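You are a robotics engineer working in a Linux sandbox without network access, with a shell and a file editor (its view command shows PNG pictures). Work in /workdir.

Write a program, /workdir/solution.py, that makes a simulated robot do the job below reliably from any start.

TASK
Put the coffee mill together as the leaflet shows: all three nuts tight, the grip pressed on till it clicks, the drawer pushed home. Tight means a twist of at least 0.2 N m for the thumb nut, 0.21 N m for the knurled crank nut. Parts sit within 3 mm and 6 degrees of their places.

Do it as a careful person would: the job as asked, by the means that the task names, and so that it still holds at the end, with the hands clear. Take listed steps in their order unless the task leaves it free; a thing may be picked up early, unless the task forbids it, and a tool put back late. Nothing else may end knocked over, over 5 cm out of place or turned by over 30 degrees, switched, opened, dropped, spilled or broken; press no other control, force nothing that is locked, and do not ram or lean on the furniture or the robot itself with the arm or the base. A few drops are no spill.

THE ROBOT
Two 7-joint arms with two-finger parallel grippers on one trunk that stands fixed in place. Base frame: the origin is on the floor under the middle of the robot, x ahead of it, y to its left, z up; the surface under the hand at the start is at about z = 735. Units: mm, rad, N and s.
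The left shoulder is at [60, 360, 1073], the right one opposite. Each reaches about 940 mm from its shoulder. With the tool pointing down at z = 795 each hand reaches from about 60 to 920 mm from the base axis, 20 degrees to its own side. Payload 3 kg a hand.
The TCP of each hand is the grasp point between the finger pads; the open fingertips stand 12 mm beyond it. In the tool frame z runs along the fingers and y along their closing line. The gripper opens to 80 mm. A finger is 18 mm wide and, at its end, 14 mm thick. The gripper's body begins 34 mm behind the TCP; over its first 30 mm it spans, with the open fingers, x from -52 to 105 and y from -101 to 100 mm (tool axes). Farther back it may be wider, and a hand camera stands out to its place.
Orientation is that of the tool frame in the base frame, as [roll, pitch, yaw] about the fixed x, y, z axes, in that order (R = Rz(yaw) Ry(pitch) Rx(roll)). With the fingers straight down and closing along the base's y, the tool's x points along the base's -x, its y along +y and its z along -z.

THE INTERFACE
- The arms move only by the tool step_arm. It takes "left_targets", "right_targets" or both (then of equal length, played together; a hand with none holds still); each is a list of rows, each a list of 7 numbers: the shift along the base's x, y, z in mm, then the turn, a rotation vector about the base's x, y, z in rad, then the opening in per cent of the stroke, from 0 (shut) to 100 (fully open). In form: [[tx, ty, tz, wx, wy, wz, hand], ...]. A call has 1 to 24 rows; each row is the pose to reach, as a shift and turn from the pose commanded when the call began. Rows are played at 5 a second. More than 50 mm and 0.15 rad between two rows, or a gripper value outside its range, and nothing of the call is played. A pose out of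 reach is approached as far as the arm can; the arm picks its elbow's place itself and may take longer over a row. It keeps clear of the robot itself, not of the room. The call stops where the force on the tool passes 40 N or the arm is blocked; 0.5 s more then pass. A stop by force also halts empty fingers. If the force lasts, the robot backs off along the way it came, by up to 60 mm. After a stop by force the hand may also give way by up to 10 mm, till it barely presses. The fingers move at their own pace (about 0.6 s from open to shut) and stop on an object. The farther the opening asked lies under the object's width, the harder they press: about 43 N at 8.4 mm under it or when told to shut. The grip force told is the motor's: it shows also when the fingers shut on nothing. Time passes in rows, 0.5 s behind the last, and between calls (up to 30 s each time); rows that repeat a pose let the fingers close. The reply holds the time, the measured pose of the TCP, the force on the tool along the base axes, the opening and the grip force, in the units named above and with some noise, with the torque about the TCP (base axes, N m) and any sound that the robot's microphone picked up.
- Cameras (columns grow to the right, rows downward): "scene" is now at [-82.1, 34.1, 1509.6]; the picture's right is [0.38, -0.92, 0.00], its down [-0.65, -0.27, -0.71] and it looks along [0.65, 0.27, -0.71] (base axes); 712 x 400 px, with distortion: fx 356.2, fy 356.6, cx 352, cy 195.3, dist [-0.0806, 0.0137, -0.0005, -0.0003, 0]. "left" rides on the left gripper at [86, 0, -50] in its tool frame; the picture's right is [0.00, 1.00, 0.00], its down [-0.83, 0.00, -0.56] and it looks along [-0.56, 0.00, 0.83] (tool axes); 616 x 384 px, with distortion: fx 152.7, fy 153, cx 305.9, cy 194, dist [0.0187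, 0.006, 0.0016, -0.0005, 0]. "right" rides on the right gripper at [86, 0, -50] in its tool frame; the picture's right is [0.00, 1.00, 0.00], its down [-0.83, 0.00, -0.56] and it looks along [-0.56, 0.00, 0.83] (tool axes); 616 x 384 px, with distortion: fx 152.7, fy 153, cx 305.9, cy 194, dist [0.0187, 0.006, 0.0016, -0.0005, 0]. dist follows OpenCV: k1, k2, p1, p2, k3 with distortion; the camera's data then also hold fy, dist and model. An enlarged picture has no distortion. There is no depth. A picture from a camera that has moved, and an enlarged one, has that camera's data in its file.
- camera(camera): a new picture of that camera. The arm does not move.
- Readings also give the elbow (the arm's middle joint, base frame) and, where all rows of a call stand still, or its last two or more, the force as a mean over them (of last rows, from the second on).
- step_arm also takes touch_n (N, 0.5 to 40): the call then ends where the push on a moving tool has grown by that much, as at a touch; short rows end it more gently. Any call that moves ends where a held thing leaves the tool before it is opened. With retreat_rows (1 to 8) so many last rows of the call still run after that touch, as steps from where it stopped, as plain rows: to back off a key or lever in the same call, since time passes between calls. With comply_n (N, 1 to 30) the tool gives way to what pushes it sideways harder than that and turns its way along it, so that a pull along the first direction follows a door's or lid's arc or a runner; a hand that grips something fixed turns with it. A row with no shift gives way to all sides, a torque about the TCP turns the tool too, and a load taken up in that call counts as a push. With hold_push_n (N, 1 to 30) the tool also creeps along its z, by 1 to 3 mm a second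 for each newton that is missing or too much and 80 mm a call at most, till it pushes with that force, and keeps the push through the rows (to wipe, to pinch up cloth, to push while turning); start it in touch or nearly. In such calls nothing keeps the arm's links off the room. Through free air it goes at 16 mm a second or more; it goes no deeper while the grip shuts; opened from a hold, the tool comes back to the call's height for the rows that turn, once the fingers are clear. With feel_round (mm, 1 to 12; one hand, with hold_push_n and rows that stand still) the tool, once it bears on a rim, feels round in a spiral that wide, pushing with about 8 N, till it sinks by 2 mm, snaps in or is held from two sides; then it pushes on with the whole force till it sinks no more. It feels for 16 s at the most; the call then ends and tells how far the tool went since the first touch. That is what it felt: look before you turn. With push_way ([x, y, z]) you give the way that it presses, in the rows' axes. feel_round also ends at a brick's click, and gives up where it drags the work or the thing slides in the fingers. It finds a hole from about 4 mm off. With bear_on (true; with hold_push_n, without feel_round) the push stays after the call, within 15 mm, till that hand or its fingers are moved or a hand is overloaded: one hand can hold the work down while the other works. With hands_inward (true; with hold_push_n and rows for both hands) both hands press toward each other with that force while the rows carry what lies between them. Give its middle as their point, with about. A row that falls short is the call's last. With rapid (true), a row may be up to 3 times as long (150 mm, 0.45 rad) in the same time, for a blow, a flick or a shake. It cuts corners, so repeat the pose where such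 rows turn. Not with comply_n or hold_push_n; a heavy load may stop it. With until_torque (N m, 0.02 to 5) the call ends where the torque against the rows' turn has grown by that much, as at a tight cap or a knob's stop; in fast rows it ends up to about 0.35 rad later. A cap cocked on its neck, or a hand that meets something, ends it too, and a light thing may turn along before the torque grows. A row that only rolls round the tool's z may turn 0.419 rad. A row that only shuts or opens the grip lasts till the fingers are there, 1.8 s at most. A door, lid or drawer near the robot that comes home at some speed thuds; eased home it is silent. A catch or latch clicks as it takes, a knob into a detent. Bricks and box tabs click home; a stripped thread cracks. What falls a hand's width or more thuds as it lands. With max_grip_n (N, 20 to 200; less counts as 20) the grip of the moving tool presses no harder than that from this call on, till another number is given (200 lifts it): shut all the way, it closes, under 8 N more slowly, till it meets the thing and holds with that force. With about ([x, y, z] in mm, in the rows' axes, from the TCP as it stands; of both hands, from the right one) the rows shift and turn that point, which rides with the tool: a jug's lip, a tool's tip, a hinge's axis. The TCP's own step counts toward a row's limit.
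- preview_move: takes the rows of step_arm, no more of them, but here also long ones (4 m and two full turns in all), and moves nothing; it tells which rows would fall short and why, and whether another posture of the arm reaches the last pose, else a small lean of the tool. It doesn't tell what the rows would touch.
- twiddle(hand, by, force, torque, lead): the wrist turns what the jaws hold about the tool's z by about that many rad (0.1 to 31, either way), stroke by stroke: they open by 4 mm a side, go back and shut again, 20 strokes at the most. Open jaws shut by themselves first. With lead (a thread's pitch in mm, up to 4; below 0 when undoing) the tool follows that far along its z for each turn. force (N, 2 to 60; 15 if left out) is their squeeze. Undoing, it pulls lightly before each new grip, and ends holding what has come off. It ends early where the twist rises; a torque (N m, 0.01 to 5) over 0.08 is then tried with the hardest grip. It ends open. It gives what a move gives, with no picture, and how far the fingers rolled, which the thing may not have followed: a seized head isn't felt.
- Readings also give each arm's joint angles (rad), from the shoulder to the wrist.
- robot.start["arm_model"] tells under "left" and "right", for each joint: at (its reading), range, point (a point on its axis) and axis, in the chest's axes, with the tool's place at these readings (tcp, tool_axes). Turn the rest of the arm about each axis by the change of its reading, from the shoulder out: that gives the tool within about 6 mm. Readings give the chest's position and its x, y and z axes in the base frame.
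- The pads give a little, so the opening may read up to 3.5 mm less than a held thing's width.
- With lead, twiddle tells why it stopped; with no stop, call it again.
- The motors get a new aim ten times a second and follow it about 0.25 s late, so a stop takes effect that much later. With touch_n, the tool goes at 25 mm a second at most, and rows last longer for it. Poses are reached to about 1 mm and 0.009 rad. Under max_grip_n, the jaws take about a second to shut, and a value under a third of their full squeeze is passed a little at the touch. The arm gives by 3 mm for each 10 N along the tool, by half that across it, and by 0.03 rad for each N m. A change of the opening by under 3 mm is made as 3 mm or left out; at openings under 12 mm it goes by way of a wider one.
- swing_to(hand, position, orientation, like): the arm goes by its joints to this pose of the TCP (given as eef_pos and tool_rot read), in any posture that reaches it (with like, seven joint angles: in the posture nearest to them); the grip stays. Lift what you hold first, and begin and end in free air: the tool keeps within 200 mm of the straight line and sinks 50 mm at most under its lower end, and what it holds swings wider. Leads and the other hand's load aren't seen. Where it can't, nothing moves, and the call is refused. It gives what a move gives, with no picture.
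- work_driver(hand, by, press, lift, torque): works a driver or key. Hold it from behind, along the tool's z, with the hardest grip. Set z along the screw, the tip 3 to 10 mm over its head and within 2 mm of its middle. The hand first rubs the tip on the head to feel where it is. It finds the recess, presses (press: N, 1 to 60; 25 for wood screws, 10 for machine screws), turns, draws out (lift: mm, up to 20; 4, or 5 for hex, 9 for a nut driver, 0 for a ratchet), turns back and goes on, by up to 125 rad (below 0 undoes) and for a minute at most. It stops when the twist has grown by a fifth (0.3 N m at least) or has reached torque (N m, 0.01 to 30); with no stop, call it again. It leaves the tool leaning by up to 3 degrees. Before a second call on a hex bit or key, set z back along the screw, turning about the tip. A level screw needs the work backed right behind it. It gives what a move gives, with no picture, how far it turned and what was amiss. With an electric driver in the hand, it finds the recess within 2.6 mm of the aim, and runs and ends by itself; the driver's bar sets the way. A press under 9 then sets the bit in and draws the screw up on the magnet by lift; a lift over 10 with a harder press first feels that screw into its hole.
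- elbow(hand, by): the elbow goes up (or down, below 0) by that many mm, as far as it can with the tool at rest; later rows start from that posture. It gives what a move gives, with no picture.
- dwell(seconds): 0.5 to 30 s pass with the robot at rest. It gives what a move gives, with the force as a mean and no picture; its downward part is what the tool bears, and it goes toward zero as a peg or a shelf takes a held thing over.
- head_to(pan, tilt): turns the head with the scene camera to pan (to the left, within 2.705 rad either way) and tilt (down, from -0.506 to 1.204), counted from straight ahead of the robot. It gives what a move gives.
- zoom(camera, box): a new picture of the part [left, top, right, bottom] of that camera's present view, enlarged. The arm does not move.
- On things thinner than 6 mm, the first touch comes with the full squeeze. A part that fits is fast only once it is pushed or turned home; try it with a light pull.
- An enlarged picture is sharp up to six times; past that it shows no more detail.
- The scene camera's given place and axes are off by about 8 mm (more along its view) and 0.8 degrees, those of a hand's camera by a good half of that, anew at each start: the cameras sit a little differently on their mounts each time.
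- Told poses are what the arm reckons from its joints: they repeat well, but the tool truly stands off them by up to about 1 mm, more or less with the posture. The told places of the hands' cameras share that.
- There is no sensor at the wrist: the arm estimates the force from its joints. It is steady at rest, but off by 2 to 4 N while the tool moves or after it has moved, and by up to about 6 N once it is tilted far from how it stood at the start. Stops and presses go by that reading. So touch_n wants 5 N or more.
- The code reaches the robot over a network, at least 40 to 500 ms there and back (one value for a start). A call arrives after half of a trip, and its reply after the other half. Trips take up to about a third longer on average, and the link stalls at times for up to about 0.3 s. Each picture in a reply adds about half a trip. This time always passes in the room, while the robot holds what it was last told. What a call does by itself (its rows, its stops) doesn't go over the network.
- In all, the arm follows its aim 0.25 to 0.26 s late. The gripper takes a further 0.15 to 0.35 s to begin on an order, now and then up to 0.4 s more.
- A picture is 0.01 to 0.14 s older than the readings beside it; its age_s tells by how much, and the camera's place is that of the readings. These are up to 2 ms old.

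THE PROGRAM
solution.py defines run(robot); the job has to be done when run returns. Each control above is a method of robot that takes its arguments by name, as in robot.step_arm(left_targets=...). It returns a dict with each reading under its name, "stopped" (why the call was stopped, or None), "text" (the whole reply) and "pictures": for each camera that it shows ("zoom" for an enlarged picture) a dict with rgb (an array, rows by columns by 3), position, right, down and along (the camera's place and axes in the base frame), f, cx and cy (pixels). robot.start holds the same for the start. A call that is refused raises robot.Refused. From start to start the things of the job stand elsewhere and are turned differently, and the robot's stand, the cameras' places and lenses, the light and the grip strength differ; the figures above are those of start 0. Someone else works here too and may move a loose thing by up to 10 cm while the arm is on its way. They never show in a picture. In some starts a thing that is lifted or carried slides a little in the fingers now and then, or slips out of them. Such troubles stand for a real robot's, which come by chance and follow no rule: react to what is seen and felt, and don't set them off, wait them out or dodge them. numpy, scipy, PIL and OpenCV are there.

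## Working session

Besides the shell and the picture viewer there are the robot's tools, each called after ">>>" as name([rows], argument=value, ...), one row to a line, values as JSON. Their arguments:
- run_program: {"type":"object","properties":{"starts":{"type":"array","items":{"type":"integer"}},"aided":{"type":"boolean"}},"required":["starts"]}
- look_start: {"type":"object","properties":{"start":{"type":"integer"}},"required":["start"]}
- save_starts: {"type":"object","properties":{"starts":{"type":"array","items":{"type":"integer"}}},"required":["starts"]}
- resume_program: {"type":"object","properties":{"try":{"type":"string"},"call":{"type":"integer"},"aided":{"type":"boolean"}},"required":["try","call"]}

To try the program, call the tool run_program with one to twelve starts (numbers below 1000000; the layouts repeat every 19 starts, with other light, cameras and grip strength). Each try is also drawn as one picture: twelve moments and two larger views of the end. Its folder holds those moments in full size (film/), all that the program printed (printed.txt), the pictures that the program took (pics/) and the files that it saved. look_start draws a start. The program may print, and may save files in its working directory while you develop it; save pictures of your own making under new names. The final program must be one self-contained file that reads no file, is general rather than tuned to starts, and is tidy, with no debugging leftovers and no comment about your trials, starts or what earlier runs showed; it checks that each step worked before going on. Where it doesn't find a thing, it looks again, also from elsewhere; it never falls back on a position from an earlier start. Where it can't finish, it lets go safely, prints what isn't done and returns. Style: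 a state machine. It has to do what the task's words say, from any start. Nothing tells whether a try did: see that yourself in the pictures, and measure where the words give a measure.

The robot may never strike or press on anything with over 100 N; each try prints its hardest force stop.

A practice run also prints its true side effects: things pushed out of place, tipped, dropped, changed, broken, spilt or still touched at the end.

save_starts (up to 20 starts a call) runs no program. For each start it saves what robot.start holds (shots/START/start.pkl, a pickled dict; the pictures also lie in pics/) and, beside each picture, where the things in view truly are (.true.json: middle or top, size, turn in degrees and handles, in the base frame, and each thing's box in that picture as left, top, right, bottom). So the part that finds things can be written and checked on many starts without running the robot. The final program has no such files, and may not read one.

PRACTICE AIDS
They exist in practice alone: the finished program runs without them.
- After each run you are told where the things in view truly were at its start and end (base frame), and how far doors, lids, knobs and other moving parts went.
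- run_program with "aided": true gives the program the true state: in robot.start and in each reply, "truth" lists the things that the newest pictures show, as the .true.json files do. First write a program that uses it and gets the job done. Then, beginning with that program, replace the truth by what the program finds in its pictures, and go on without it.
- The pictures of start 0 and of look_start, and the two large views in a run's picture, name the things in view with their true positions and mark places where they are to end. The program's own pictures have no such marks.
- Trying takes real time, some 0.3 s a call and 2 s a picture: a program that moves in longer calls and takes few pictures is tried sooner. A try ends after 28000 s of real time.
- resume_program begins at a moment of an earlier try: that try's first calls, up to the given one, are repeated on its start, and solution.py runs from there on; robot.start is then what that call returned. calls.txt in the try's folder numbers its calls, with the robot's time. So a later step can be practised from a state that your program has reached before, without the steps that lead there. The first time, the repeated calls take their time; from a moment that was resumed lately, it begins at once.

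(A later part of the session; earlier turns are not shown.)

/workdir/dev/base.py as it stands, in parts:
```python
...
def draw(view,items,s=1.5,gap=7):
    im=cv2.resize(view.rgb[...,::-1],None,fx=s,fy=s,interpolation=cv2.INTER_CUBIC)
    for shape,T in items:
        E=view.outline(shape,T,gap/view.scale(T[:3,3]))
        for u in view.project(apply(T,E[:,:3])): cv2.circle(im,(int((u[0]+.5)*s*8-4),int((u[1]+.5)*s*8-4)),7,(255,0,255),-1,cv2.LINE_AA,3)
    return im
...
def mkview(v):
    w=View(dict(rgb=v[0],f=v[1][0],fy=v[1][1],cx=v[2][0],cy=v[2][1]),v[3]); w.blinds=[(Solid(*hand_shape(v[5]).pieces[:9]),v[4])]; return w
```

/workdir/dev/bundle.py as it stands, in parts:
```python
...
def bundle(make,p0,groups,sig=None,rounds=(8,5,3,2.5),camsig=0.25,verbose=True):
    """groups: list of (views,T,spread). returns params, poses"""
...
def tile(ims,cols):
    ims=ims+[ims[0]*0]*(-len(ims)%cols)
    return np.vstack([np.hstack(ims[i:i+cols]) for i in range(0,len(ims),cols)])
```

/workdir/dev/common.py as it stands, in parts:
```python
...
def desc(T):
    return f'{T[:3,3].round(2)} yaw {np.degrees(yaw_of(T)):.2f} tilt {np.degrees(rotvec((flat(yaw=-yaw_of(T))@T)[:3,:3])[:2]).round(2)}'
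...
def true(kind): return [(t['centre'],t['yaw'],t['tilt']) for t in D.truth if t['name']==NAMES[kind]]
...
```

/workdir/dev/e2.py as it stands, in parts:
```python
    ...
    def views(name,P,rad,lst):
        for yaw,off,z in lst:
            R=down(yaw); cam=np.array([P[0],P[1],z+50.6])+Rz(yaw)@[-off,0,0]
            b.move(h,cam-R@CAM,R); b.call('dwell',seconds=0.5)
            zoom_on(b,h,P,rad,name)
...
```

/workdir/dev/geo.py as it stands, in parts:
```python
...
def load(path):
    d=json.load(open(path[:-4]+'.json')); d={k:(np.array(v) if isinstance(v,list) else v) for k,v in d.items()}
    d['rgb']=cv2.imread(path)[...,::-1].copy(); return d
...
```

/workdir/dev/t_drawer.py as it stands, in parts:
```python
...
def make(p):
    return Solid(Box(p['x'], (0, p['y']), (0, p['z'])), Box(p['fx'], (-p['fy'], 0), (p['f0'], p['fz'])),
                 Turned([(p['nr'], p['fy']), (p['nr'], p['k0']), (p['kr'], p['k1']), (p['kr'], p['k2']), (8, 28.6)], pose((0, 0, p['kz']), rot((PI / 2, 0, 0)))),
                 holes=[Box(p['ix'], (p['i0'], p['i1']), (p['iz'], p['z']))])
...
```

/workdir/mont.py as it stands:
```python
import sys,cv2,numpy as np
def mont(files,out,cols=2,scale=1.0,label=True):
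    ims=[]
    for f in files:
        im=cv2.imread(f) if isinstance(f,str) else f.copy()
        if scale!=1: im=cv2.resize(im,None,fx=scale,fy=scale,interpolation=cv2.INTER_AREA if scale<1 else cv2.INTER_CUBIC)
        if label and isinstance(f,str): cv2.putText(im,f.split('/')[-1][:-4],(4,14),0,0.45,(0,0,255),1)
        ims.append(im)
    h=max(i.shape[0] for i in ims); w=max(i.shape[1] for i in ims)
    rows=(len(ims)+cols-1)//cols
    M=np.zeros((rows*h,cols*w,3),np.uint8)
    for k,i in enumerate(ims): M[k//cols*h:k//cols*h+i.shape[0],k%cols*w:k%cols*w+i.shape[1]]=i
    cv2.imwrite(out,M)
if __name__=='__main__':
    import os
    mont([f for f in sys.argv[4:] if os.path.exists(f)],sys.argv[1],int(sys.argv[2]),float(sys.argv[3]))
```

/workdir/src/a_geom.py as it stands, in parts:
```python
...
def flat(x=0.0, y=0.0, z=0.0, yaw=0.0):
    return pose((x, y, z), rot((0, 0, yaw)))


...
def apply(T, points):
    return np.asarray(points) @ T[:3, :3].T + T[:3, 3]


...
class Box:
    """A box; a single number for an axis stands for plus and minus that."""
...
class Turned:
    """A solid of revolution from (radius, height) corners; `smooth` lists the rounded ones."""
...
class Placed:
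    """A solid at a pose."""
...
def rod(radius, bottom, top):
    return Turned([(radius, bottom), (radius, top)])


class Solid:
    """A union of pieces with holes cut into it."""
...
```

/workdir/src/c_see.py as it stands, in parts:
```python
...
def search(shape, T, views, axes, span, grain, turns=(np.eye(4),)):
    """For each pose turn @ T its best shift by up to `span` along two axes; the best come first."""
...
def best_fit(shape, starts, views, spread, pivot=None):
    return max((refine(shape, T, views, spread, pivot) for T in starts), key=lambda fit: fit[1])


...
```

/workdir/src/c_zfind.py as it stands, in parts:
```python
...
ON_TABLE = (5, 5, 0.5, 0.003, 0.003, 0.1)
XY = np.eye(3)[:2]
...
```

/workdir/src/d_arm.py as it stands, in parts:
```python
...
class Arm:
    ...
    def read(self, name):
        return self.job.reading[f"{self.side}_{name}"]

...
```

View /tmp/a.png

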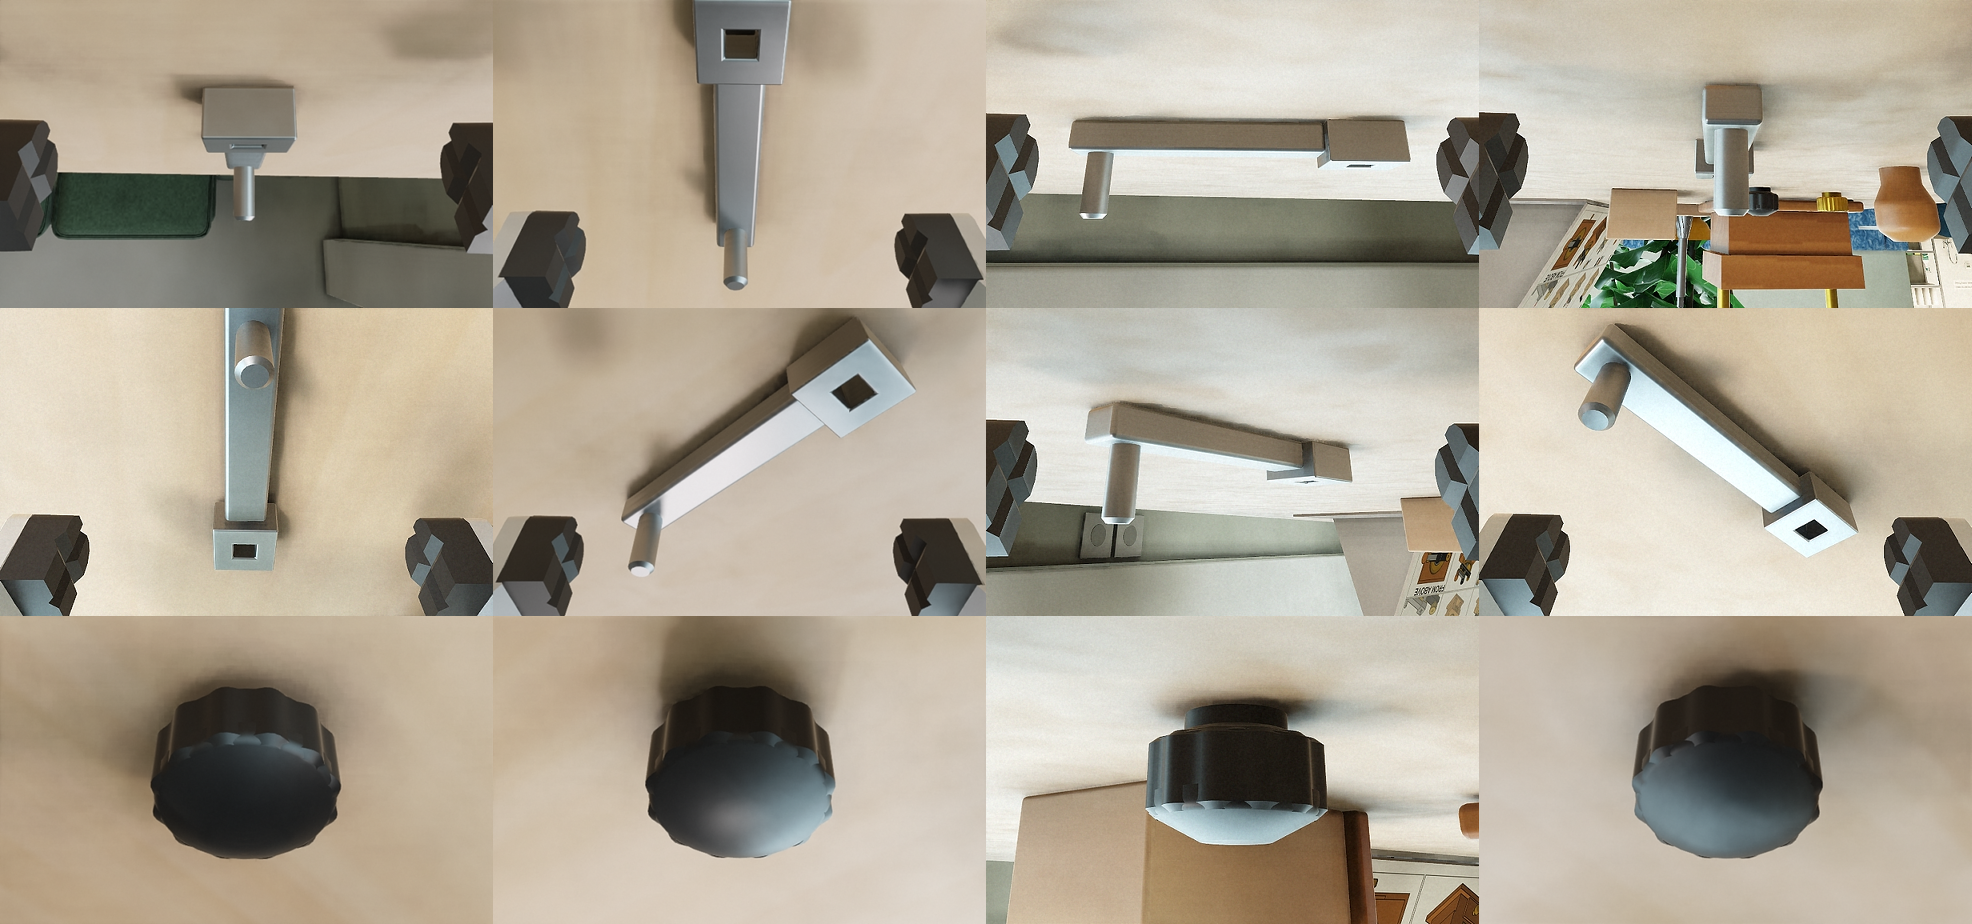

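```bash
cd /workdir && cat > dev/t_crank.py <<'E'
exec(open('/workdir/dev/bundle.py').read())
out=pickle.load(open('runs/023_start0/views.pkl','rb'))
def go(name,make,p0,spread,sig={}):
    o=[x for x in out if x[0]==name]; T=o[0][1]
    vs=[mkview(v) for n,T,v in o]
    G=[]
    for side in(0,1):
        w=[v for v,x in zip(vs,o) if (np.linalg.norm(x[2][3][:3,3]-apply(x[2][4],(86,0,-50)))<1e9) ]
    T,q=best_fit(make(p0),search(make(p0),T,vs,XY,5,1),vs,ON_TABLE); print(desc(T),q)
    G=[([v],T,spread) for v in vs]
    p,Ts=bundle(make,p0,G,sig=sig,rounds=(8,5,3,2.5))
    for t in Ts: print(desc(t))
    cv2.imwrite(f'/tmp/{name}.png',tile([draw(v,[(make(p),t)],s=1.0,gap=9) for v,t in zip(vs,Ts)],3))
def crank(p):
    return Solid(Box(p['h'], p['h'], (0, p['hz'])), Box((p['h'], p['L']), p['w'], (p['z0'], p['z'])),
                Placed(Turned([(p['r'], p['z']), (p['r'], p['pz']), (p['r2'], p['pz2'])]), flat(p['A'])), holes=[Box(p['q'], p['q'], (0, p['hz']))])
go('crank',crank,dict(h=11,hz=12,L=90.5,w=6.5,z0=0,z=9,r=3.9,pz=26,r2=2.9,pz2=27,A=81.7,q=4.3),(.4,.4,.3,.002,.002,.004),dict(z0=.01))
def kn(p):
    return Solid(Turned([(p['c'],0),(p['c'],p['cz']),(p['r'],p['z0']),(p['r'], p['z1']), (p['r2'], p['z2']), (p['r3'], p['z3']), (1, 20)], smooth=(5,6)))
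go('knurled',kn,dict(c=8,cz=4.5,r=14.3,z0=5.5,z1=16,r2=13.3,z2=17.3,r3=7,z3=19.4),(.4,.4,.3,.002,.002,.004),dict(r3=.01))
def gr(p):
    return Solid(Turned([(p['r0'], 0), (p['r0'], p['z0']), (p['r1'], p['z1']), (p['r2'], 24.6), (p['r3'], 29.6), (10.6, p['z4']), (4, p['z5'])],smooth=(1, 2, 3, 4, 5, 6)))
go('grip',gr,dict(r0=10.3,z0=8.4,r1=15.2,z1=17.6,r2=15.8,r3=14.7,z4=33,z5=34.3),(.4,.4,.3,.002,.002,.004))
def th(p):
    return Solid(Turned([(p['c'], 0), (p['c'], p['z0']), (p['r'], p['z0']), (p['r'], p['z1']), (p['r2'], p['z2'])]), holes=[rod(p['h'], 0, p['z2'])])
go('thumb1',th,dict(c=7,z0=5,r=13.25,z1=14,r2=12.3,z2=15,h=3.3),(.4,.4,.3,.002,.002,.004))
E
python3 dev/t_crank.py
```

```text
[677.67  59.63 734.78] yaw -81.53 tilt [0.01 0.02] 0.6761904761904762
h=10.86(0.04) hz=11.83(0.06) L=90.12(0.14) w=6.55(0.03) z0=0.00(0.01) z=8.78(0.06) r=3.99(0.03) pz=25.72(0.08) r2=2.78(0.07) pz2=26.99(0.08) A=81.63(0.12) q=4.19(0.05) 
shares [0.85 0.76 0.84 0.89 0.83 0.66 0.74 0.7 ]
[677.53  59.33 734.82] yaw -81.27 tilt [0.01 0.04]
[677.39  59.51 735.01] yaw -81.50 tilt [-0.03 -0.03]
[677.65  59.4  735.02] yaw -81.57 tilt [0.04 0.01]
[677.95  59.74 734.9 ] yaw -81.59 tilt [ 0.02 -0.09]
[677.74  59.73 734.96] yaw -81.61 tilt [0.02 0.  ]
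[677.92  59.31 734.93] yaw -81.58 tilt [-0.02  0.03]
[677.79  59.58 734.89] yaw -81.54 tilt [-0.   -0.01]
[677.57  59.83 734.51] yaw -81.51 tilt [0.02 0.01]
[610.   280.46 734.55] yaw -129.83 tilt [ 0.01 -0.05] 0.35599078341013823
c=8.75(0.11) cz=4.50(2.00) r=14.54(0.03) z0=5.19(0.08) z1=15.62(0.07) r2=13.59(0.04) z2=16.68(0.07) r3=7.00(0.01) z3=19.85(0.10) 
shares [0.44 0.41 0.84 0.39 0.48]
[609.74 280.11 734.81] yaw -129.83 tilt [ 0.02 -0.02]
[609.96 280.23 734.75] yaw -129.83 tilt [ 0.01 -0.04]
[609.96 280.77 734.92] yaw -129.83 tilt [ 0.01 -0.05]
[609.9  280.35 734.46] yaw -129.83 tilt [ 0.02 -0.05]
[610.14 280.07 734.66] yaw -129.83 tilt [ 0.   -0.03]
[570.7  121.51 734.73] yaw 8.39 tilt [-0.03 -0.05] 0.5611061552185549
r0=10.48(0.03) z0=7.93(0.11) r1=15.33(0.05) z1=16.96(0.15) r2=15.55(0.04) r3=14.48(0.06) z4=32.49(0.07) z5=34.24(0.06) 
shares [0.64 0.89 0.95 0.86 0.85]
[570.78 121.2  734.67] yaw 8.39 tilt [-0.03 -0.05]
[571.1  121.66 734.99] yaw 8.39 tilt [-0.01 -0.03]
[570.87 121.77 734.83] yaw 8.39 tilt [-0.04 -0.05]
[570.6  121.63 734.78] yaw 8.39 tilt [-0.05 -0.06]
[570.82 121.18 734.85] yaw 8.39 tilt [-0.03 -0.04]
[535.46 314.04 735.14] yaw 98.99 tilt [0.03 0.09] 0.7016574585635359
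c=7.49(0.17) z0=5.25(0.09) r=13.32(0.03) z1=14.17(0.08) r2=12.28(0.03) z2=15.14(0.08) h=3.28(0.04) 
shares [0.8  0.89 0.81]
[535.67 313.98 734.99] yaw 98.99 tilt [0.03 0.09]
[534.97 313.91 735.07] yaw 98.99 tilt [0.01 0.08]
[535.45 314.05 734.96] yaw 98.99 tilt [0.04 0.1 ]
```

View /tmp/crank.png

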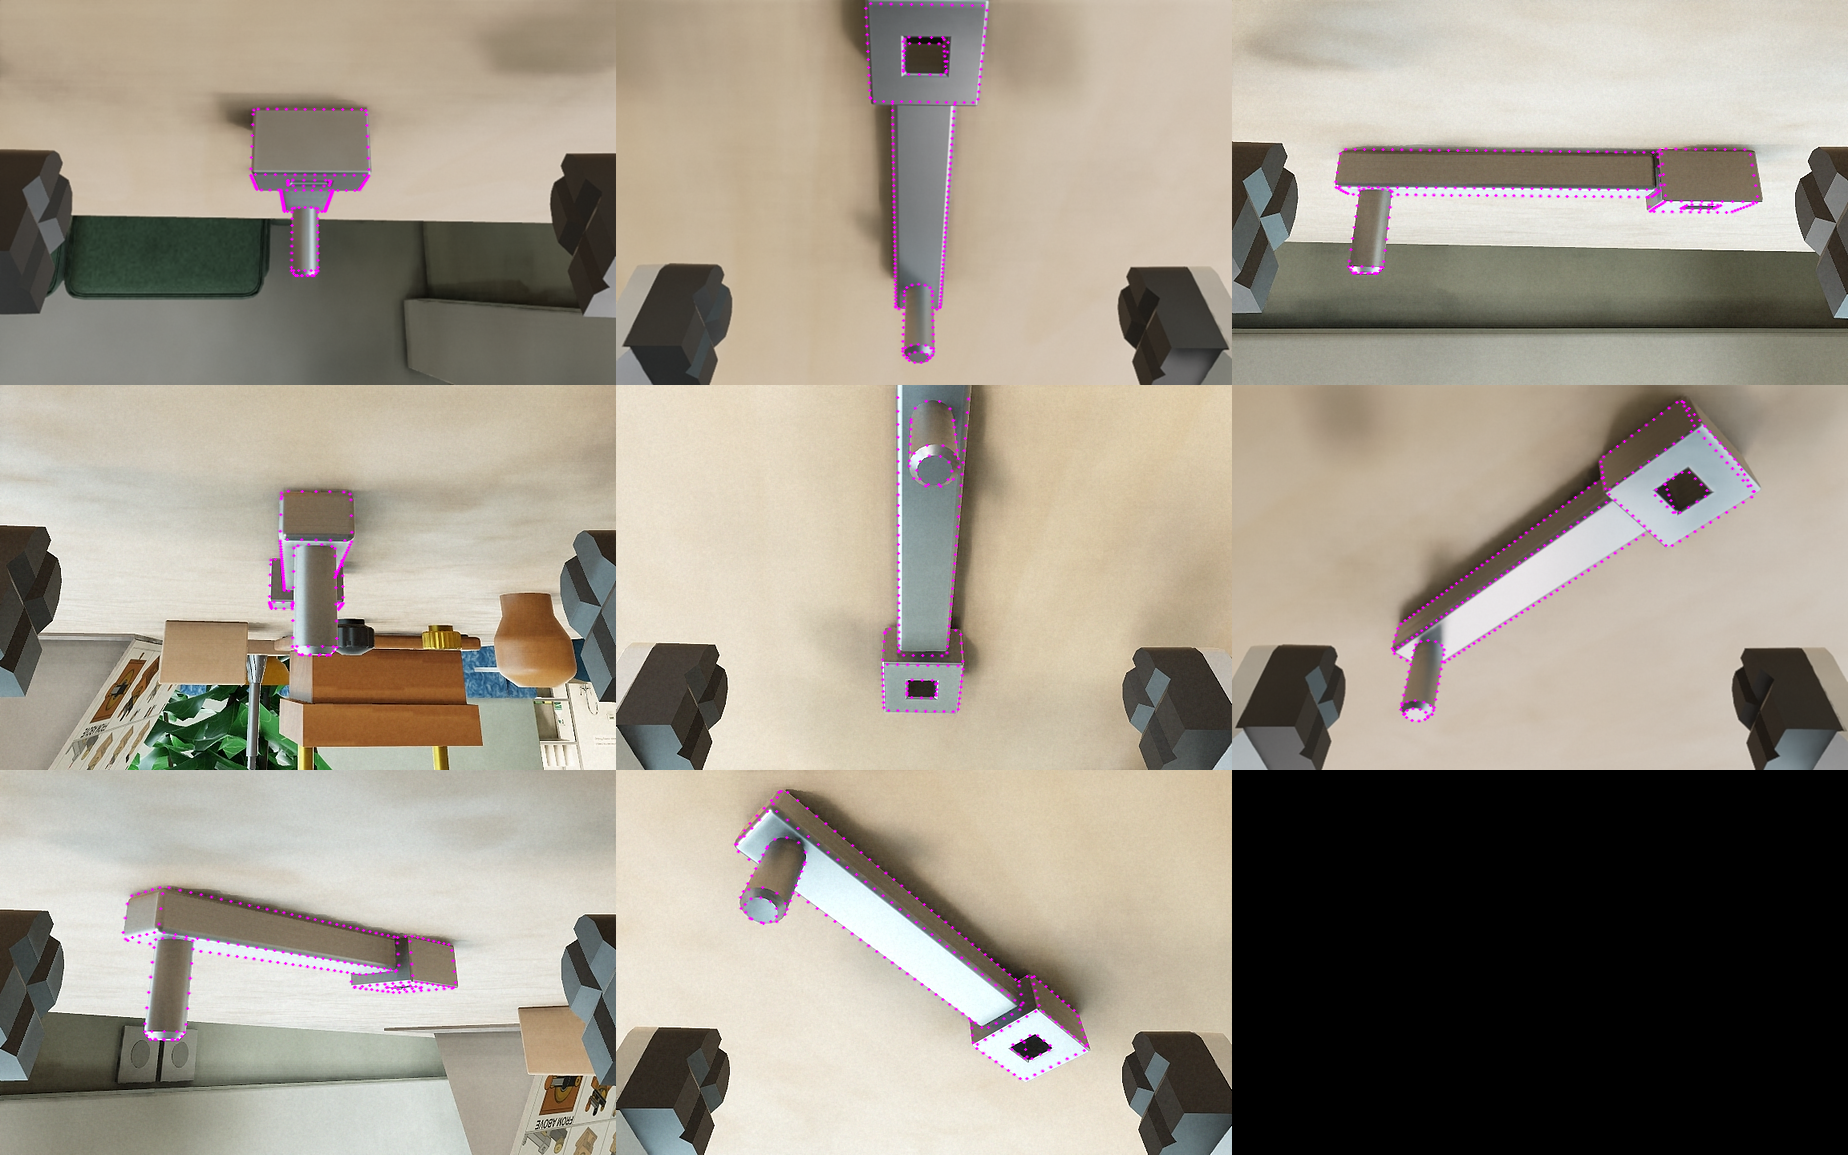

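View /tmp/knurled.png

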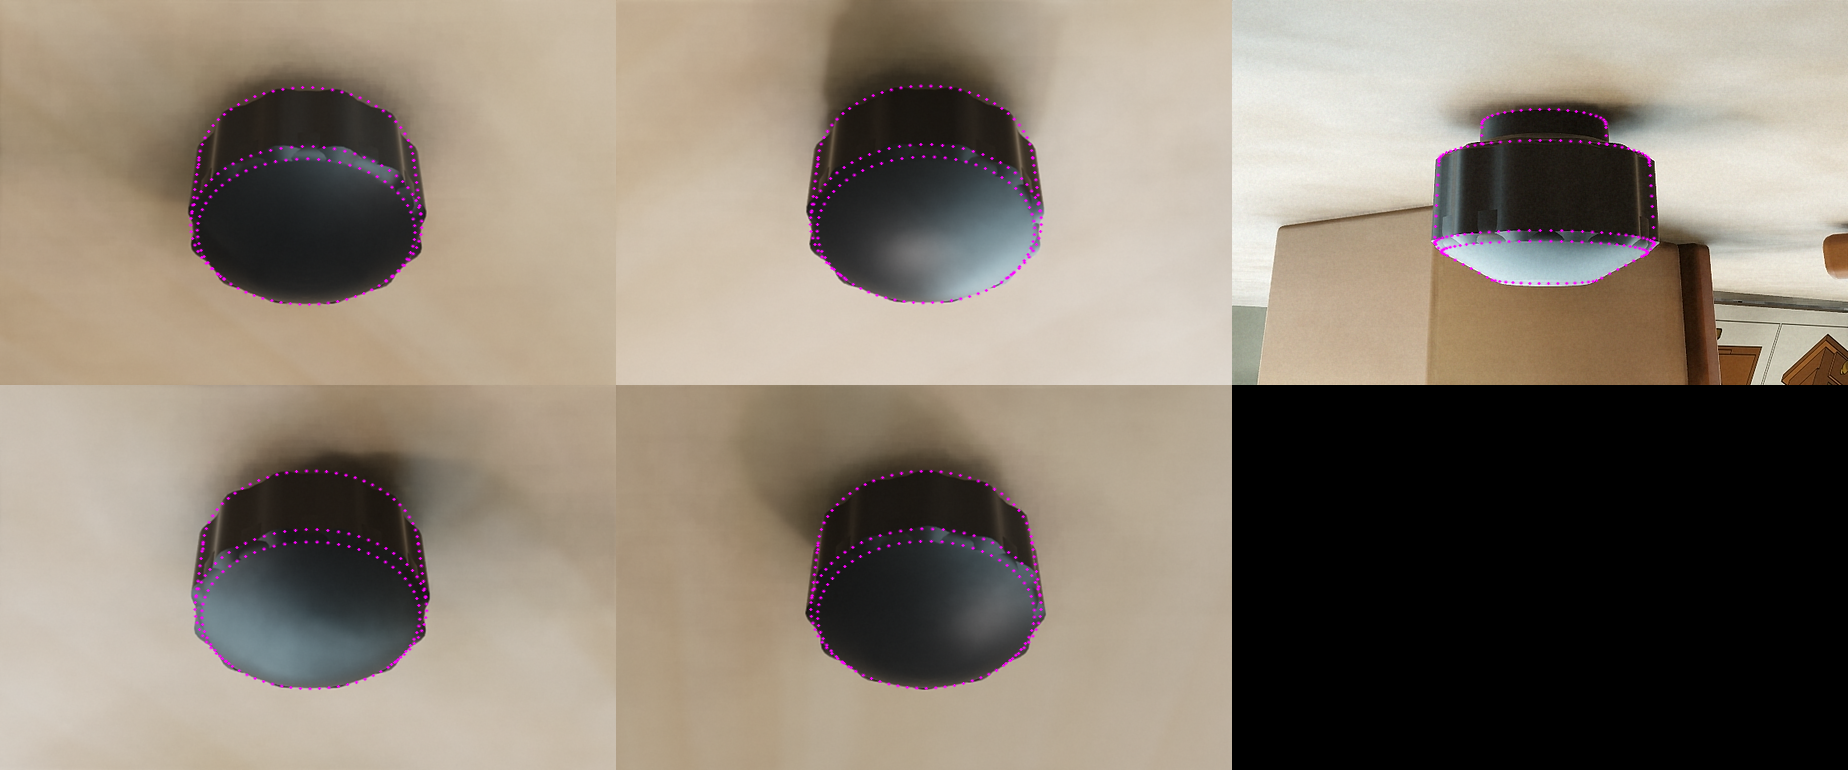

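```bash
cd /workdir && python3 - <<'E'
import json,collections
S=collections.defaultdict(set)
for n in range(19):
  for c in('scene','left','right'):
    for t in json.load(open(f'shots/{n}/pics/000_{c}.true.json'))['things']:
        if 'size' in t: S[t['name']].add(tuple(t['size']))
for k,v in S.items(): print(k,v)
E
```

```text
coffee mill case {(160.0, 132.0, 147.0)}
ring burr {(56.0, 41.0, 27.0)}
burr spindle {(27.0, 27.0, 126.0)}
brass mill hopper {(88.0, 88.0, 45.0)}
bearing bridge {(142.0, 22.0, 10.0)}
mill crank {(103.0, 22.0, 27.0)}
wooden mill drawer {(67.0, 120.0, 39.0)}
thumb nut {(27.0, 26.0, 15.0)}
knurled crank nut {(30.0, 29.0, 20.0)}
crank grip {(31.0, 31.0, 34.0)}
spindle block {(70.0, 70.0, 14.0)}
```

```bash
cd /workdir && sed -n '/>>> thumb2/,/>>> crank/p' runs/022_start2/printed.txt | cut -c1-210 | grep -v "^   crank" | head -70; ls runs/022_start2/o1[3-6]*
```

```text
>>> thumb2 1.7 left True grasp [ 0.  0. 16.] yaw 90.00 tilt [0. 0.] t 329.4
   [130] fit thumb [717.77 156.05 734.83] yaw -121.01 tilt [ 0.01 -0.  ] share 0.83 | moved [ 0.07 -0.23  0.33] yaw -0.01 tilt [ 0.01 -0.  ]
   [132] fit thumb [717.57 155.97 735.12] yaw -121.01 tilt [0.   0.02] share 0.77 | moved [ 0.17 -0.13  0.29] yaw -0.00 tilt [-0.01  0.02]
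   [132] fit thumb [717.46 156.08 735.23] yaw -121.01 tilt [-0.05  0.05] share 0.77 | moved [-0.04 -0.15  0.11] yaw 0.00 tilt [-0.05  0.02]
   [135] fit thumb [716.9  156.02 735.23] yaw -121.01 tilt [-0.28  0.09] share 0.75 | moved [ 0.34 -0.45 -0.  ] yaw -0.00 tilt [-0.23  0.04]
   [135] fit thumb [716.99 155.96 735.16] yaw -121.01 tilt [-0.26  0.08] share 0.78 | moved [ 0.    0.11 -0.06] yaw 0.00 tilt [ 0.02 -0.01]
   [137] fit thumb [716.97 155.8  765.92] yaw -121.01 tilt [-0.18  0.1 ] share 0.80 | moved [ 0.01  0.1  -0.04] yaw 0.00 tilt [0.08 0.02]
[137] picked t 341.0 [717.  155.8 781.3] yaw -30.97 tilt [-0.21  0.29] F [-1.4 -0.8 -0.7] M [0.28, -0.1, -0.22] w 26.2 40.7
   [139] fit thumb [569.89 294.56 887.81] yaw -133.32 tilt [-0.1   0.01] share 0.80 | moved [ 0.03  0.1  -0.05] yaw 0.00 tilt [-0.02 -0.07]
   [140] fit x [625.68 311.86 734.3 ] yaw -163.34 tilt [-0.15 -0.1 ] share 0.79 | moved [ 0.77 -0.11  0.01] yaw 0.11 tilt [-0.01 -0.01]
   ! 142 step_arm ["stopped in row 7 (left hand): TOUCH"]
   [142] down [-0.27  0.05  9.23] yaw 0.01 tilt [0.07 0.1 ]
   ! 143 step_arm ['the left tool went since the first touch: [-6.5, 2.3, -0.1]']
   [143] felt [ 2.91 -6.48  5.21] yaw 0.01 tilt [ 0.01 -0.07]
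   [144] fit thumb [561.79 296.79 877.19] yaw -133.33 tilt [-0.26  0.13] share 0.80 | moved [-0.04 -0.19  0.12] yaw 0.00 tilt [-0.12  0.21]
   [144] seen [ 2.91 -6.48  5.21] yaw 0.01 tilt [ 0.01 -0.07]
[144] lowered t 364.6 [562.  296.6 892.4] yaw -43.29 tilt [-0.38  0.17] F [ 6.1  3.  -4.1] M [0.15, -0.06, -0.35] w 26.2 41.1
=== checkpoint 144 thumb2 lowered
   ! 145 twiddle ['fingers rolled: 12.601', 'strokes: 6']
   TEXT ['fingers rolled: 12.601', 'strokes: 6'] {'stopped': None, 't': 415.8, 'stops so far': '1, the hardest at 40 N', 'fingers rolled': 12.601, 'strokes': 6}
[145] twiddled t 415.8 [561.7 296.6 893.9] yaw -47.02 tilt [-1.07 -0.23] F [0.4 0.  0.2] M [0.17, 0.17, 0.03] w 41.3 0.0
   [146] fit x [622.6  311.73 734.32] yaw -166.11 tilt [-0.15 -0.1 ] share 0.40 | moved [ 2.98 -0.75  0.01] yaw -2.77 tilt [-0.01  0.01]
   [146] fit x [619.33 311.08 734.27] yaw -166.26 tilt [-0.16 -0.1 ] share 0.79 | moved [ 3.33 -0.15 -0.05] yaw -0.16 tilt [-0.01 -0.  ]
   [146] fit x [619.3  311.06 734.27] yaw -166.27 tilt [-0.16 -0.11] share 0.79 | moved [ 0.19 -0.77 -0.04] yaw -0.64 tilt [-0.01 -0.  ]
   [146] fit x [619.3  311.07 734.27] yaw -166.31 tilt [-0.16 -0.11] share 0.79 | moved [ 0.53  0.69 -0.03] yaw 1.61 tilt [-0.01 -0.  ]
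   [147] fit thumb [560.92 297.18 872.34] yaw -133.32 tilt [ 1.04 -0.49] share 0.18 | moved [-0.19 -0.78  0.46] yaw 0.01 tilt [ 1.23 -0.48]
   [147] fit thumb [561.46 296.64 875.69] yaw -133.32 tilt [-0.32  0.02] share 0.74 | moved [-0.17 -0.   -0.18] yaw 0.01 tilt [-0.13  0.02]
   [147] LOOK thumb2 [-0.16 -0.03  3.82] yaw 2.95 tilt [-0.13  0.02] 0.74 [([678.0, 325.0, 878.0], 95.0, 0), ([562.0, 297.0, 883.0], -138.0, 0)] [([620.0, 311.0, 808.0], -166.0, 0)]
   ! 148 twiddle ['fingers rolled: 12.601', 'strokes: 5']
   TEXT ['fingers rolled: 12.601', 'strokes: 5'] {'stopped': None, 't': 463.1, 'stops so far': '1, the hardest at 40 N', 'fingers rolled': 12.601, 'strokes': 5}
[148] twiddled t 463.1 [560.9 296.6 892.9] yaw 131.01 tilt [1.01 0.11] F [ 0.2  0.2 -1.2] M [0.13, 0.09, -0.03] w 41.3 0.1
   [149] fit x [619.17 310.34 734.22] yaw -166.42 tilt [-0.15 -0.11] share 0.73 | moved [ 0.29  0.66 -0.05] yaw -0.15 tilt [ 0.01 -0.  ]
   [150] fit thumb [561.54 295.48 873.85] yaw -133.30 tilt [-2.98  0.02] share 0.43 | moved [0.13 0.57 2.07] yaw 0.03 tilt [-2.8   0.03]
   [150] fit thumb [561.5  295.65 873.87] yaw -133.34 tilt [ 0.43 -0.22] share 0.78 | moved [0.03 0.42 0.09] yaw -0.01 tilt [ 0.62 -0.22]
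   [150] LOOK thumb2 [0.   0.43 2.09] yaw 3.08 tilt [ 0.62 -0.22] 0.78 [([678.0, 325.0, 878.0], 95.0, 0), ([561.0, 297.0, 881.0], -136.0, 0)] [([619.0, 311.0, 808.0], -166.0, 0)]
   ! 151 twiddle ['fingers rolled: 12.601', 'strokes: 5']
   TEXT ['fingers rolled: 12.601', 'strokes: 5'] {'stopped': None, 't': 515.9, 'stops so far': '1, the hardest at 40 N', 'fingers rolled': 12.601, 'strokes': 5}
[151] twiddled t 515.9 [559.8 296.7 890.8] yaw 129.01 tilt [ 0.38 -0.17] F [-1.7 -0.3 -0.2] M [0.19, -0.04, -0.05] w 41.3 0.1
   [152] fit x [618.21 310.48 734.2 ] yaw -166.66 tilt [-0.15 -0.1 ] share 0.73 | moved [ 0.9  -0.36 -0.02] yaw -0.24 tilt [0. 0.]
   [153] fit thumb [560.54 295.74 871.92] yaw -133.32 tilt [ 0.37 -0.08] share 0.79 | moved [0.25 0.65 0.35] yaw 0.01 tilt [ 0.55 -0.08]
   [153] fit thumb [560.53 295.75 871.91] yaw -133.32 tilt [ 0.36 -0.08] share 0.79 | moved [0.25 0.64 0.34] yaw 0.01 tilt [ 0.54 -0.08]
   [153] LOOK thumb2 [0.21 0.65 0.34] yaw 3.34 tilt [ 0.54 -0.08] 0.79 [([677.0, 324.0, 878.0], 94.0, 0), ([560.0, 297.0, 879.0], -123.0, 0)] [([618.0, 311.0, 808.0], -167.0, 0)]
   ! 154 twiddle ['fingers rolled: 4.974', 'strokes: 4', 'stopped: the twist at the wrist rose to the torque asked for']
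   TEXT ['fingers rolled: 4.974', 'strokes: 4', 'stopped: the twist at the wrist rose to the torque asked for'] {'stopped': 'the twist at the wrist rose to the torque asked for', 't': 554.3, 'stops so far': '1,
[154] twiddled t 554.3 [560.5 296.7 890.9] yaw -162.18 tilt [-0.09 -0.69] F [ 1.2 -0.2 -0.1] M [0.07, 0.2, -0.13] w 40.2 0.0
   [155] fit x [616.48 310.51 734.22] yaw -166.52 tilt [-0.15 -0.1 ] share 0.52 | moved [ 1.68 -0.42  0.02] yaw 0.14 tilt [0. 0.]
   [155] fit x [615.08 310.68 734.23] yaw -166.23 tilt [-0.15 -0.1 ] share 0.53 | moved [ 1.31 -0.49  0.01] yaw 0.28 tilt [0. 0.]
   [155] fit x [615.05 310.72 734.21] yaw -166.07 tilt [-0.15 -0.1 ] share 0.49 | moved [ 0.09 -0.28  0.  ] yaw -1.70 tilt [-0. -0.]
   [155] fit x [615.05 310.68 734.21] yaw -166.24 tilt [-0.15 -0.1 ] share 0.51 | moved [ 0.11 -0.23  0.  ] yaw 0.42 tilt [ 0. -0.]
   [156] fit thumb [558.79 296.15 870.69] yaw -133.38 tilt [0.16 0.02] share 0.29 | moved [-0.37  0.73  1.43] yaw -0.05 tilt [0.34 0.02]
   [156] fit thumb [558.78 296.53 871.75] yaw -133.27 tilt [-1.62 -1.72] share 0.38 | moved [-0.63  0.46  1.5 ] yaw 0.06 tilt [-1.44 -1.72]
   [156] LOOK thumb2 [-0.66  0.43  2.48] yaw 2.97 tilt [-1.44 -1.72] 0.38 [([676.0, 324.0, 878.0], 94.0, 0), ([560.0, 296.0, 878.0], 54.0, 0)] [([618.0, 310.0, 808.0], -167.0, 0)]
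   [158] fit x [615.02 311.22 734.23] yaw -166.24 tilt [-0.15 -0.1 ] share 0.24 | moved [-0.06 -0.53 -0.  ] yaw -0.00 tilt [ 0. -0.]
   [158] fit x [615.93 310.87 734.23] yaw -166.22 tilt [-0.15 -0.1 ] share 0.32 | moved [-0.77  0.53 -0.  ] yaw 0.01 tilt [-0. -0.]
   [158] fit x [608.41 308.55 734.23] yaw -163.95 tilt [-0.15 -0.09] share 0.11 | moved [-0.6   0.79 -0.  ] yaw -0.00 tilt [-0. -0.]
   [158] fit x [605.53 308.08 734.24] yaw -161.66 tilt [-0.15 -0.08] share 0.11 | moved [ 0.38 -0.53  0.  ] yaw -0.01 tilt [0. 0.]
   [159] fit thumb [566.87 299.03 845.72] yaw -133.33 tilt [-0.18 -0.  ] share 0.00 | moved [-0. -0.  0.] yaw 0.00 tilt [-0. -0.]
   [159] fit thumb [566.85 298.93 855.42] yaw -133.32 tilt [-0.2   0.04] share 0.04 | moved [0.07 0.04 0.57] yaw 0.00 tilt [-0.03  0.04]
   [159] LOOK thumb2 [0.08 0.02 7.86] yaw 2.90 tilt [-0.03  0.04] 0.04 [([676.0, 324.0, 878.0], 94.0, 0), ([560.0, 296.0, 878.0], 54.0, 0)] [([618.0, 310.0, 808.0], -167.0, 0)]
=== checkpoint 159 thumb2 done
>>> crank 3.9 left True grasp [ 0.   0.  14.5] yaw 180.00 tilt [0. 0.] t 557.5
runs/022_start2/o130_thumb.jpg
runs/022_start2/o132_thumb.jpg
runs/022_start2/o135_thumb.jpg
runs/022_start2/o137_thumb.jpg
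runs/022_start2/o139_thumb.jpg
runs/022_start2/o140_x.jpg
runs/022_start2/o144_thumb.jpg
runs/022_start2/o146_x.jpg
runs/022_start2/o147_thumb.jpg
runs/022_start2/o149_x.jpg
runs/022_start2/o150_thumb.jpg
runs/022_start2/o152_x.jpg
runs/022_start2/o153_thumb.jpg
runs/022_start2/o155_x.jpg
runs/022_start2/o156_thumb.jpg
runs/022_start2/o158_x.jpg
runs/022_start2/o159_thumb.jpg
runs/022_start2/o161_crank.jpg
runs/022_start2/o163_crank.jpg
runs/022_start2/o166_crank.jpg
runs/022_start2/o168_crank.jpg
```

```bash
cd /workdir && python3 mont.py /tmp/a.png 3 1 runs/022_start2/o14[06]_x.jpg runs/022_start2/o152_x.jpg runs/022_start2/o155_x.jpg runs/022_start2/o156_thumb.jpg runs/022_start2/o158_x.jpg
```

```text
(no output)
```

View /tmp/a.png

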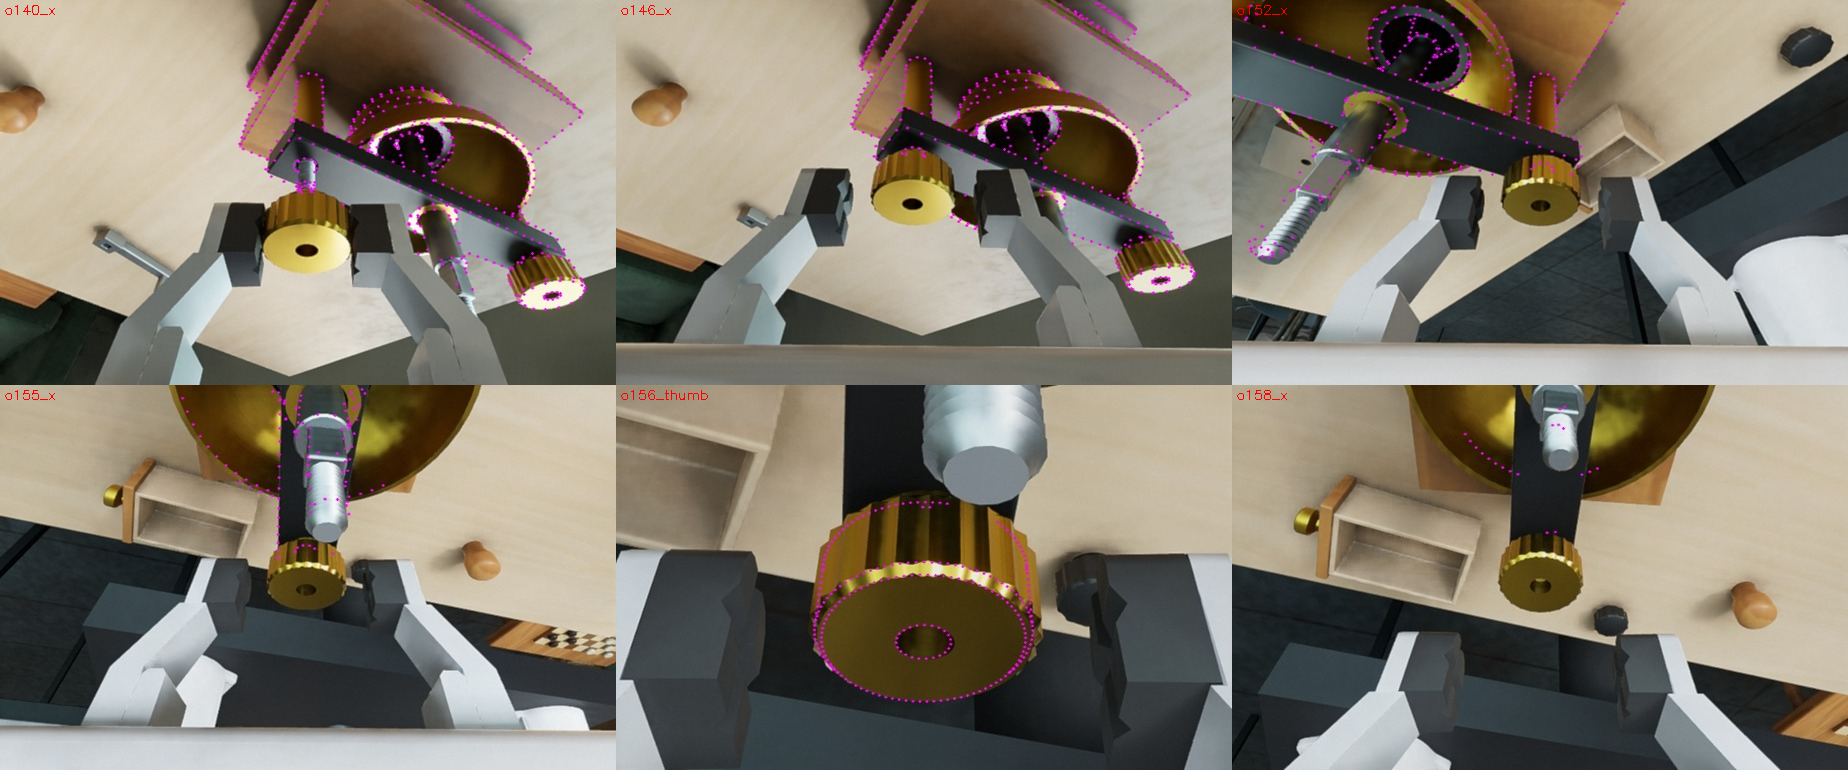

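```bash
cd /workdir && grep -n "left the tool\|thud\|has left\|slid" runs/*/printed.txt | cut -c1-260; grep -c ">>>" runs/018*/printed.txt runs/022*/printed.txt; sed -n '/>>> crank/,$p' runs/022_start2/printed.txt | cut -c1-250; tail -12 runs/022_start2/calls.txt | cut -c1-300
```

```text
runs/002_start1/printed.txt:2:[{'name': 'coffee mill case', 'centre': [788.0, 288.0, 808.0], 'size': [160.0, 132.0, 147.0], 'yaw': -103.0, 'tilt': 0, 'foot_top_z': [735.0, 882.0]}, {'name': 'ring burr', 'centre': [669.0, 590.0, 748.0], 'size': [56.0, 41.0, 27.
runs/003_start1/printed.txt:48:{'stopped': None, 'text': 'every row is in reach', 'every row is in reach': '', 'truth': [{'name': 'coffee mill case', 'centre': [788.0, 288.0, 808.0], 'size': [160.0, 132.0, 147.0], 'yaw': -103.0, 'tilt': 0, 'foot_top_z': [735.0
runs/003_start1/printed.txt:49:{'stopped': None, 'text': 'left hand would fall short: row 1 (row 1: the arm is stretched; short by 54.0 mm and 0.0 rad; no clear posture reaches the last pose from here)', 'left hand would fall short': 'row 1 (row 1: the arm is 
runs/003_start1/printed.txt:50:{'stopped': None, 'text': 'left hand would fall short: row 3 (row 3: joint 2, 7 at its end (1 is at the shoulder); short by 2.0 mm and 0.733 rad; another posture of the arm reaches the last pose)', 'left hand would fall short': '
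runs/003_start1/printed.txt:51:{'stopped': None, 'text': 'every row is in reach', 'every row is in reach': '', 'truth': [{'name': 'coffee mill case', 'centre': [788.0, 288.0, 808.0], 'size': [160.0, 132.0, 147.0], 'yaw': -103.0, 'tilt': 0, 'foot_top_z': [735.0
runs/022_start2/printed.txt:212:   ! 169 step_arm ['heard: thud', 'stopped in row 10 (left hand): the held thing left the tool; the commanded pose is now the measured one']
runs/022_start2/printed.txt:213:TROUBLE the left arm did not arrive (stopped in row 10 (left hand): the held thing left the tool; the commanded pose is now the measured one)
runs/018_start0/printed.txt:0
runs/018_start1/printed.txt:0
runs/018_start17/printed.txt:0
runs/018_start2/printed.txt:0
runs/018_start3/printed.txt:0
runs/022_start1/printed.txt:7
runs/022_start12/printed.txt:4
runs/022_start17/printed.txt:7
runs/022_start2/printed.txt:7
runs/022_start3/printed.txt:1
runs/022_start4/printed.txt:8
>>> crank 3.9 left True grasp [ 0.   0.  14.5] yaw 180.00 tilt [0. 0.] t 557.5
   [161] fit crank [598.92 -46.45 734.36] yaw -12.45 tilt [0.01 0.  ] share 0.77 | moved [-0.3   0.24 -0.14] yaw -0.45 tilt [0.01 0.  ]
   [163] fit crank [598.51 -46.07 734.07] yaw -12.62 tilt [0.01 0.02] share 0.83 | moved [-0.48  0.28 -0.29] yaw -0.17 tilt [0.   0.01]
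   [163] fit crank [598.1  -46.1  733.73] yaw -12.55 tilt [0.02 0.04] share 0.76 | moved [-0.4  -0.12 -0.34] yaw 0.07 tilt [0.01 0.02]
   [166] fit crank [598.1  -45.48 733.73] yaw -13.19 tilt [-0.01  0.11] share 0.72 | moved [-0.13  0.61  0.  ] yaw -0.65 tilt [-0.02  0.08]
   [166] fit crank [598.59 -45.61 734.6 ] yaw -13.19 tilt [0.06 1.33] share 0.79 | moved [ 0.5  -0.02  0.87] yaw 0.01 tilt [0.07 1.21]
   [168] fit crank [600.   -46.01 766.2 ] yaw -12.83 tilt [-0.04 -1.16] share 0.84 | moved [ 2.   -0.15  1.25] yaw 0.41 tilt [-0.11 -2.6 ]
[168] picked t 567.6 [597.7 -45.4 777.9] yaw 167.22 tilt [ 0.21 -0.34] F [-0.2  0.5 -2.5] M [0.13, -0.06, -0.13] w 21.3 41.0
   ! 169 step_arm ['heard: thud', 'stopped in row 10 (left hand): the held thing left the tool; the commanded pose is now the measured one']
TROUBLE the left arm did not arrive (stopped in row 10 (left hand): the held thing left the tool; the commanded pose is now the measured one)
[169]  t 570.3 [602.5  44.6 900.8] yaw -140.00 tilt [ 0.61 -0.69] F [-0.7  1.5 -0.5] M [0.14, -0.04, -0.02] w 0.0 29.9
[169]  t 570.3 [ 379.4 -439.8 1100.3] yaw 0.03 tilt [0.03 0.  ] F [ 0.1 -0.9 -0.6] M [0.07, 0.05, -0.04] w 80.1 0.1
159 558.6 s zoom
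160 561.7 s step_arm
161 561.8 s zoom
162 562.9 s step_arm
163 562.9 s zoom
164 565.1 s step_arm
165 566.3 s step_arm
166 566.4 s zoom
167 567.6 s step_arm
168 567.7 s zoom
169 570.3 s step_arm
170 570.4 s zoom
```

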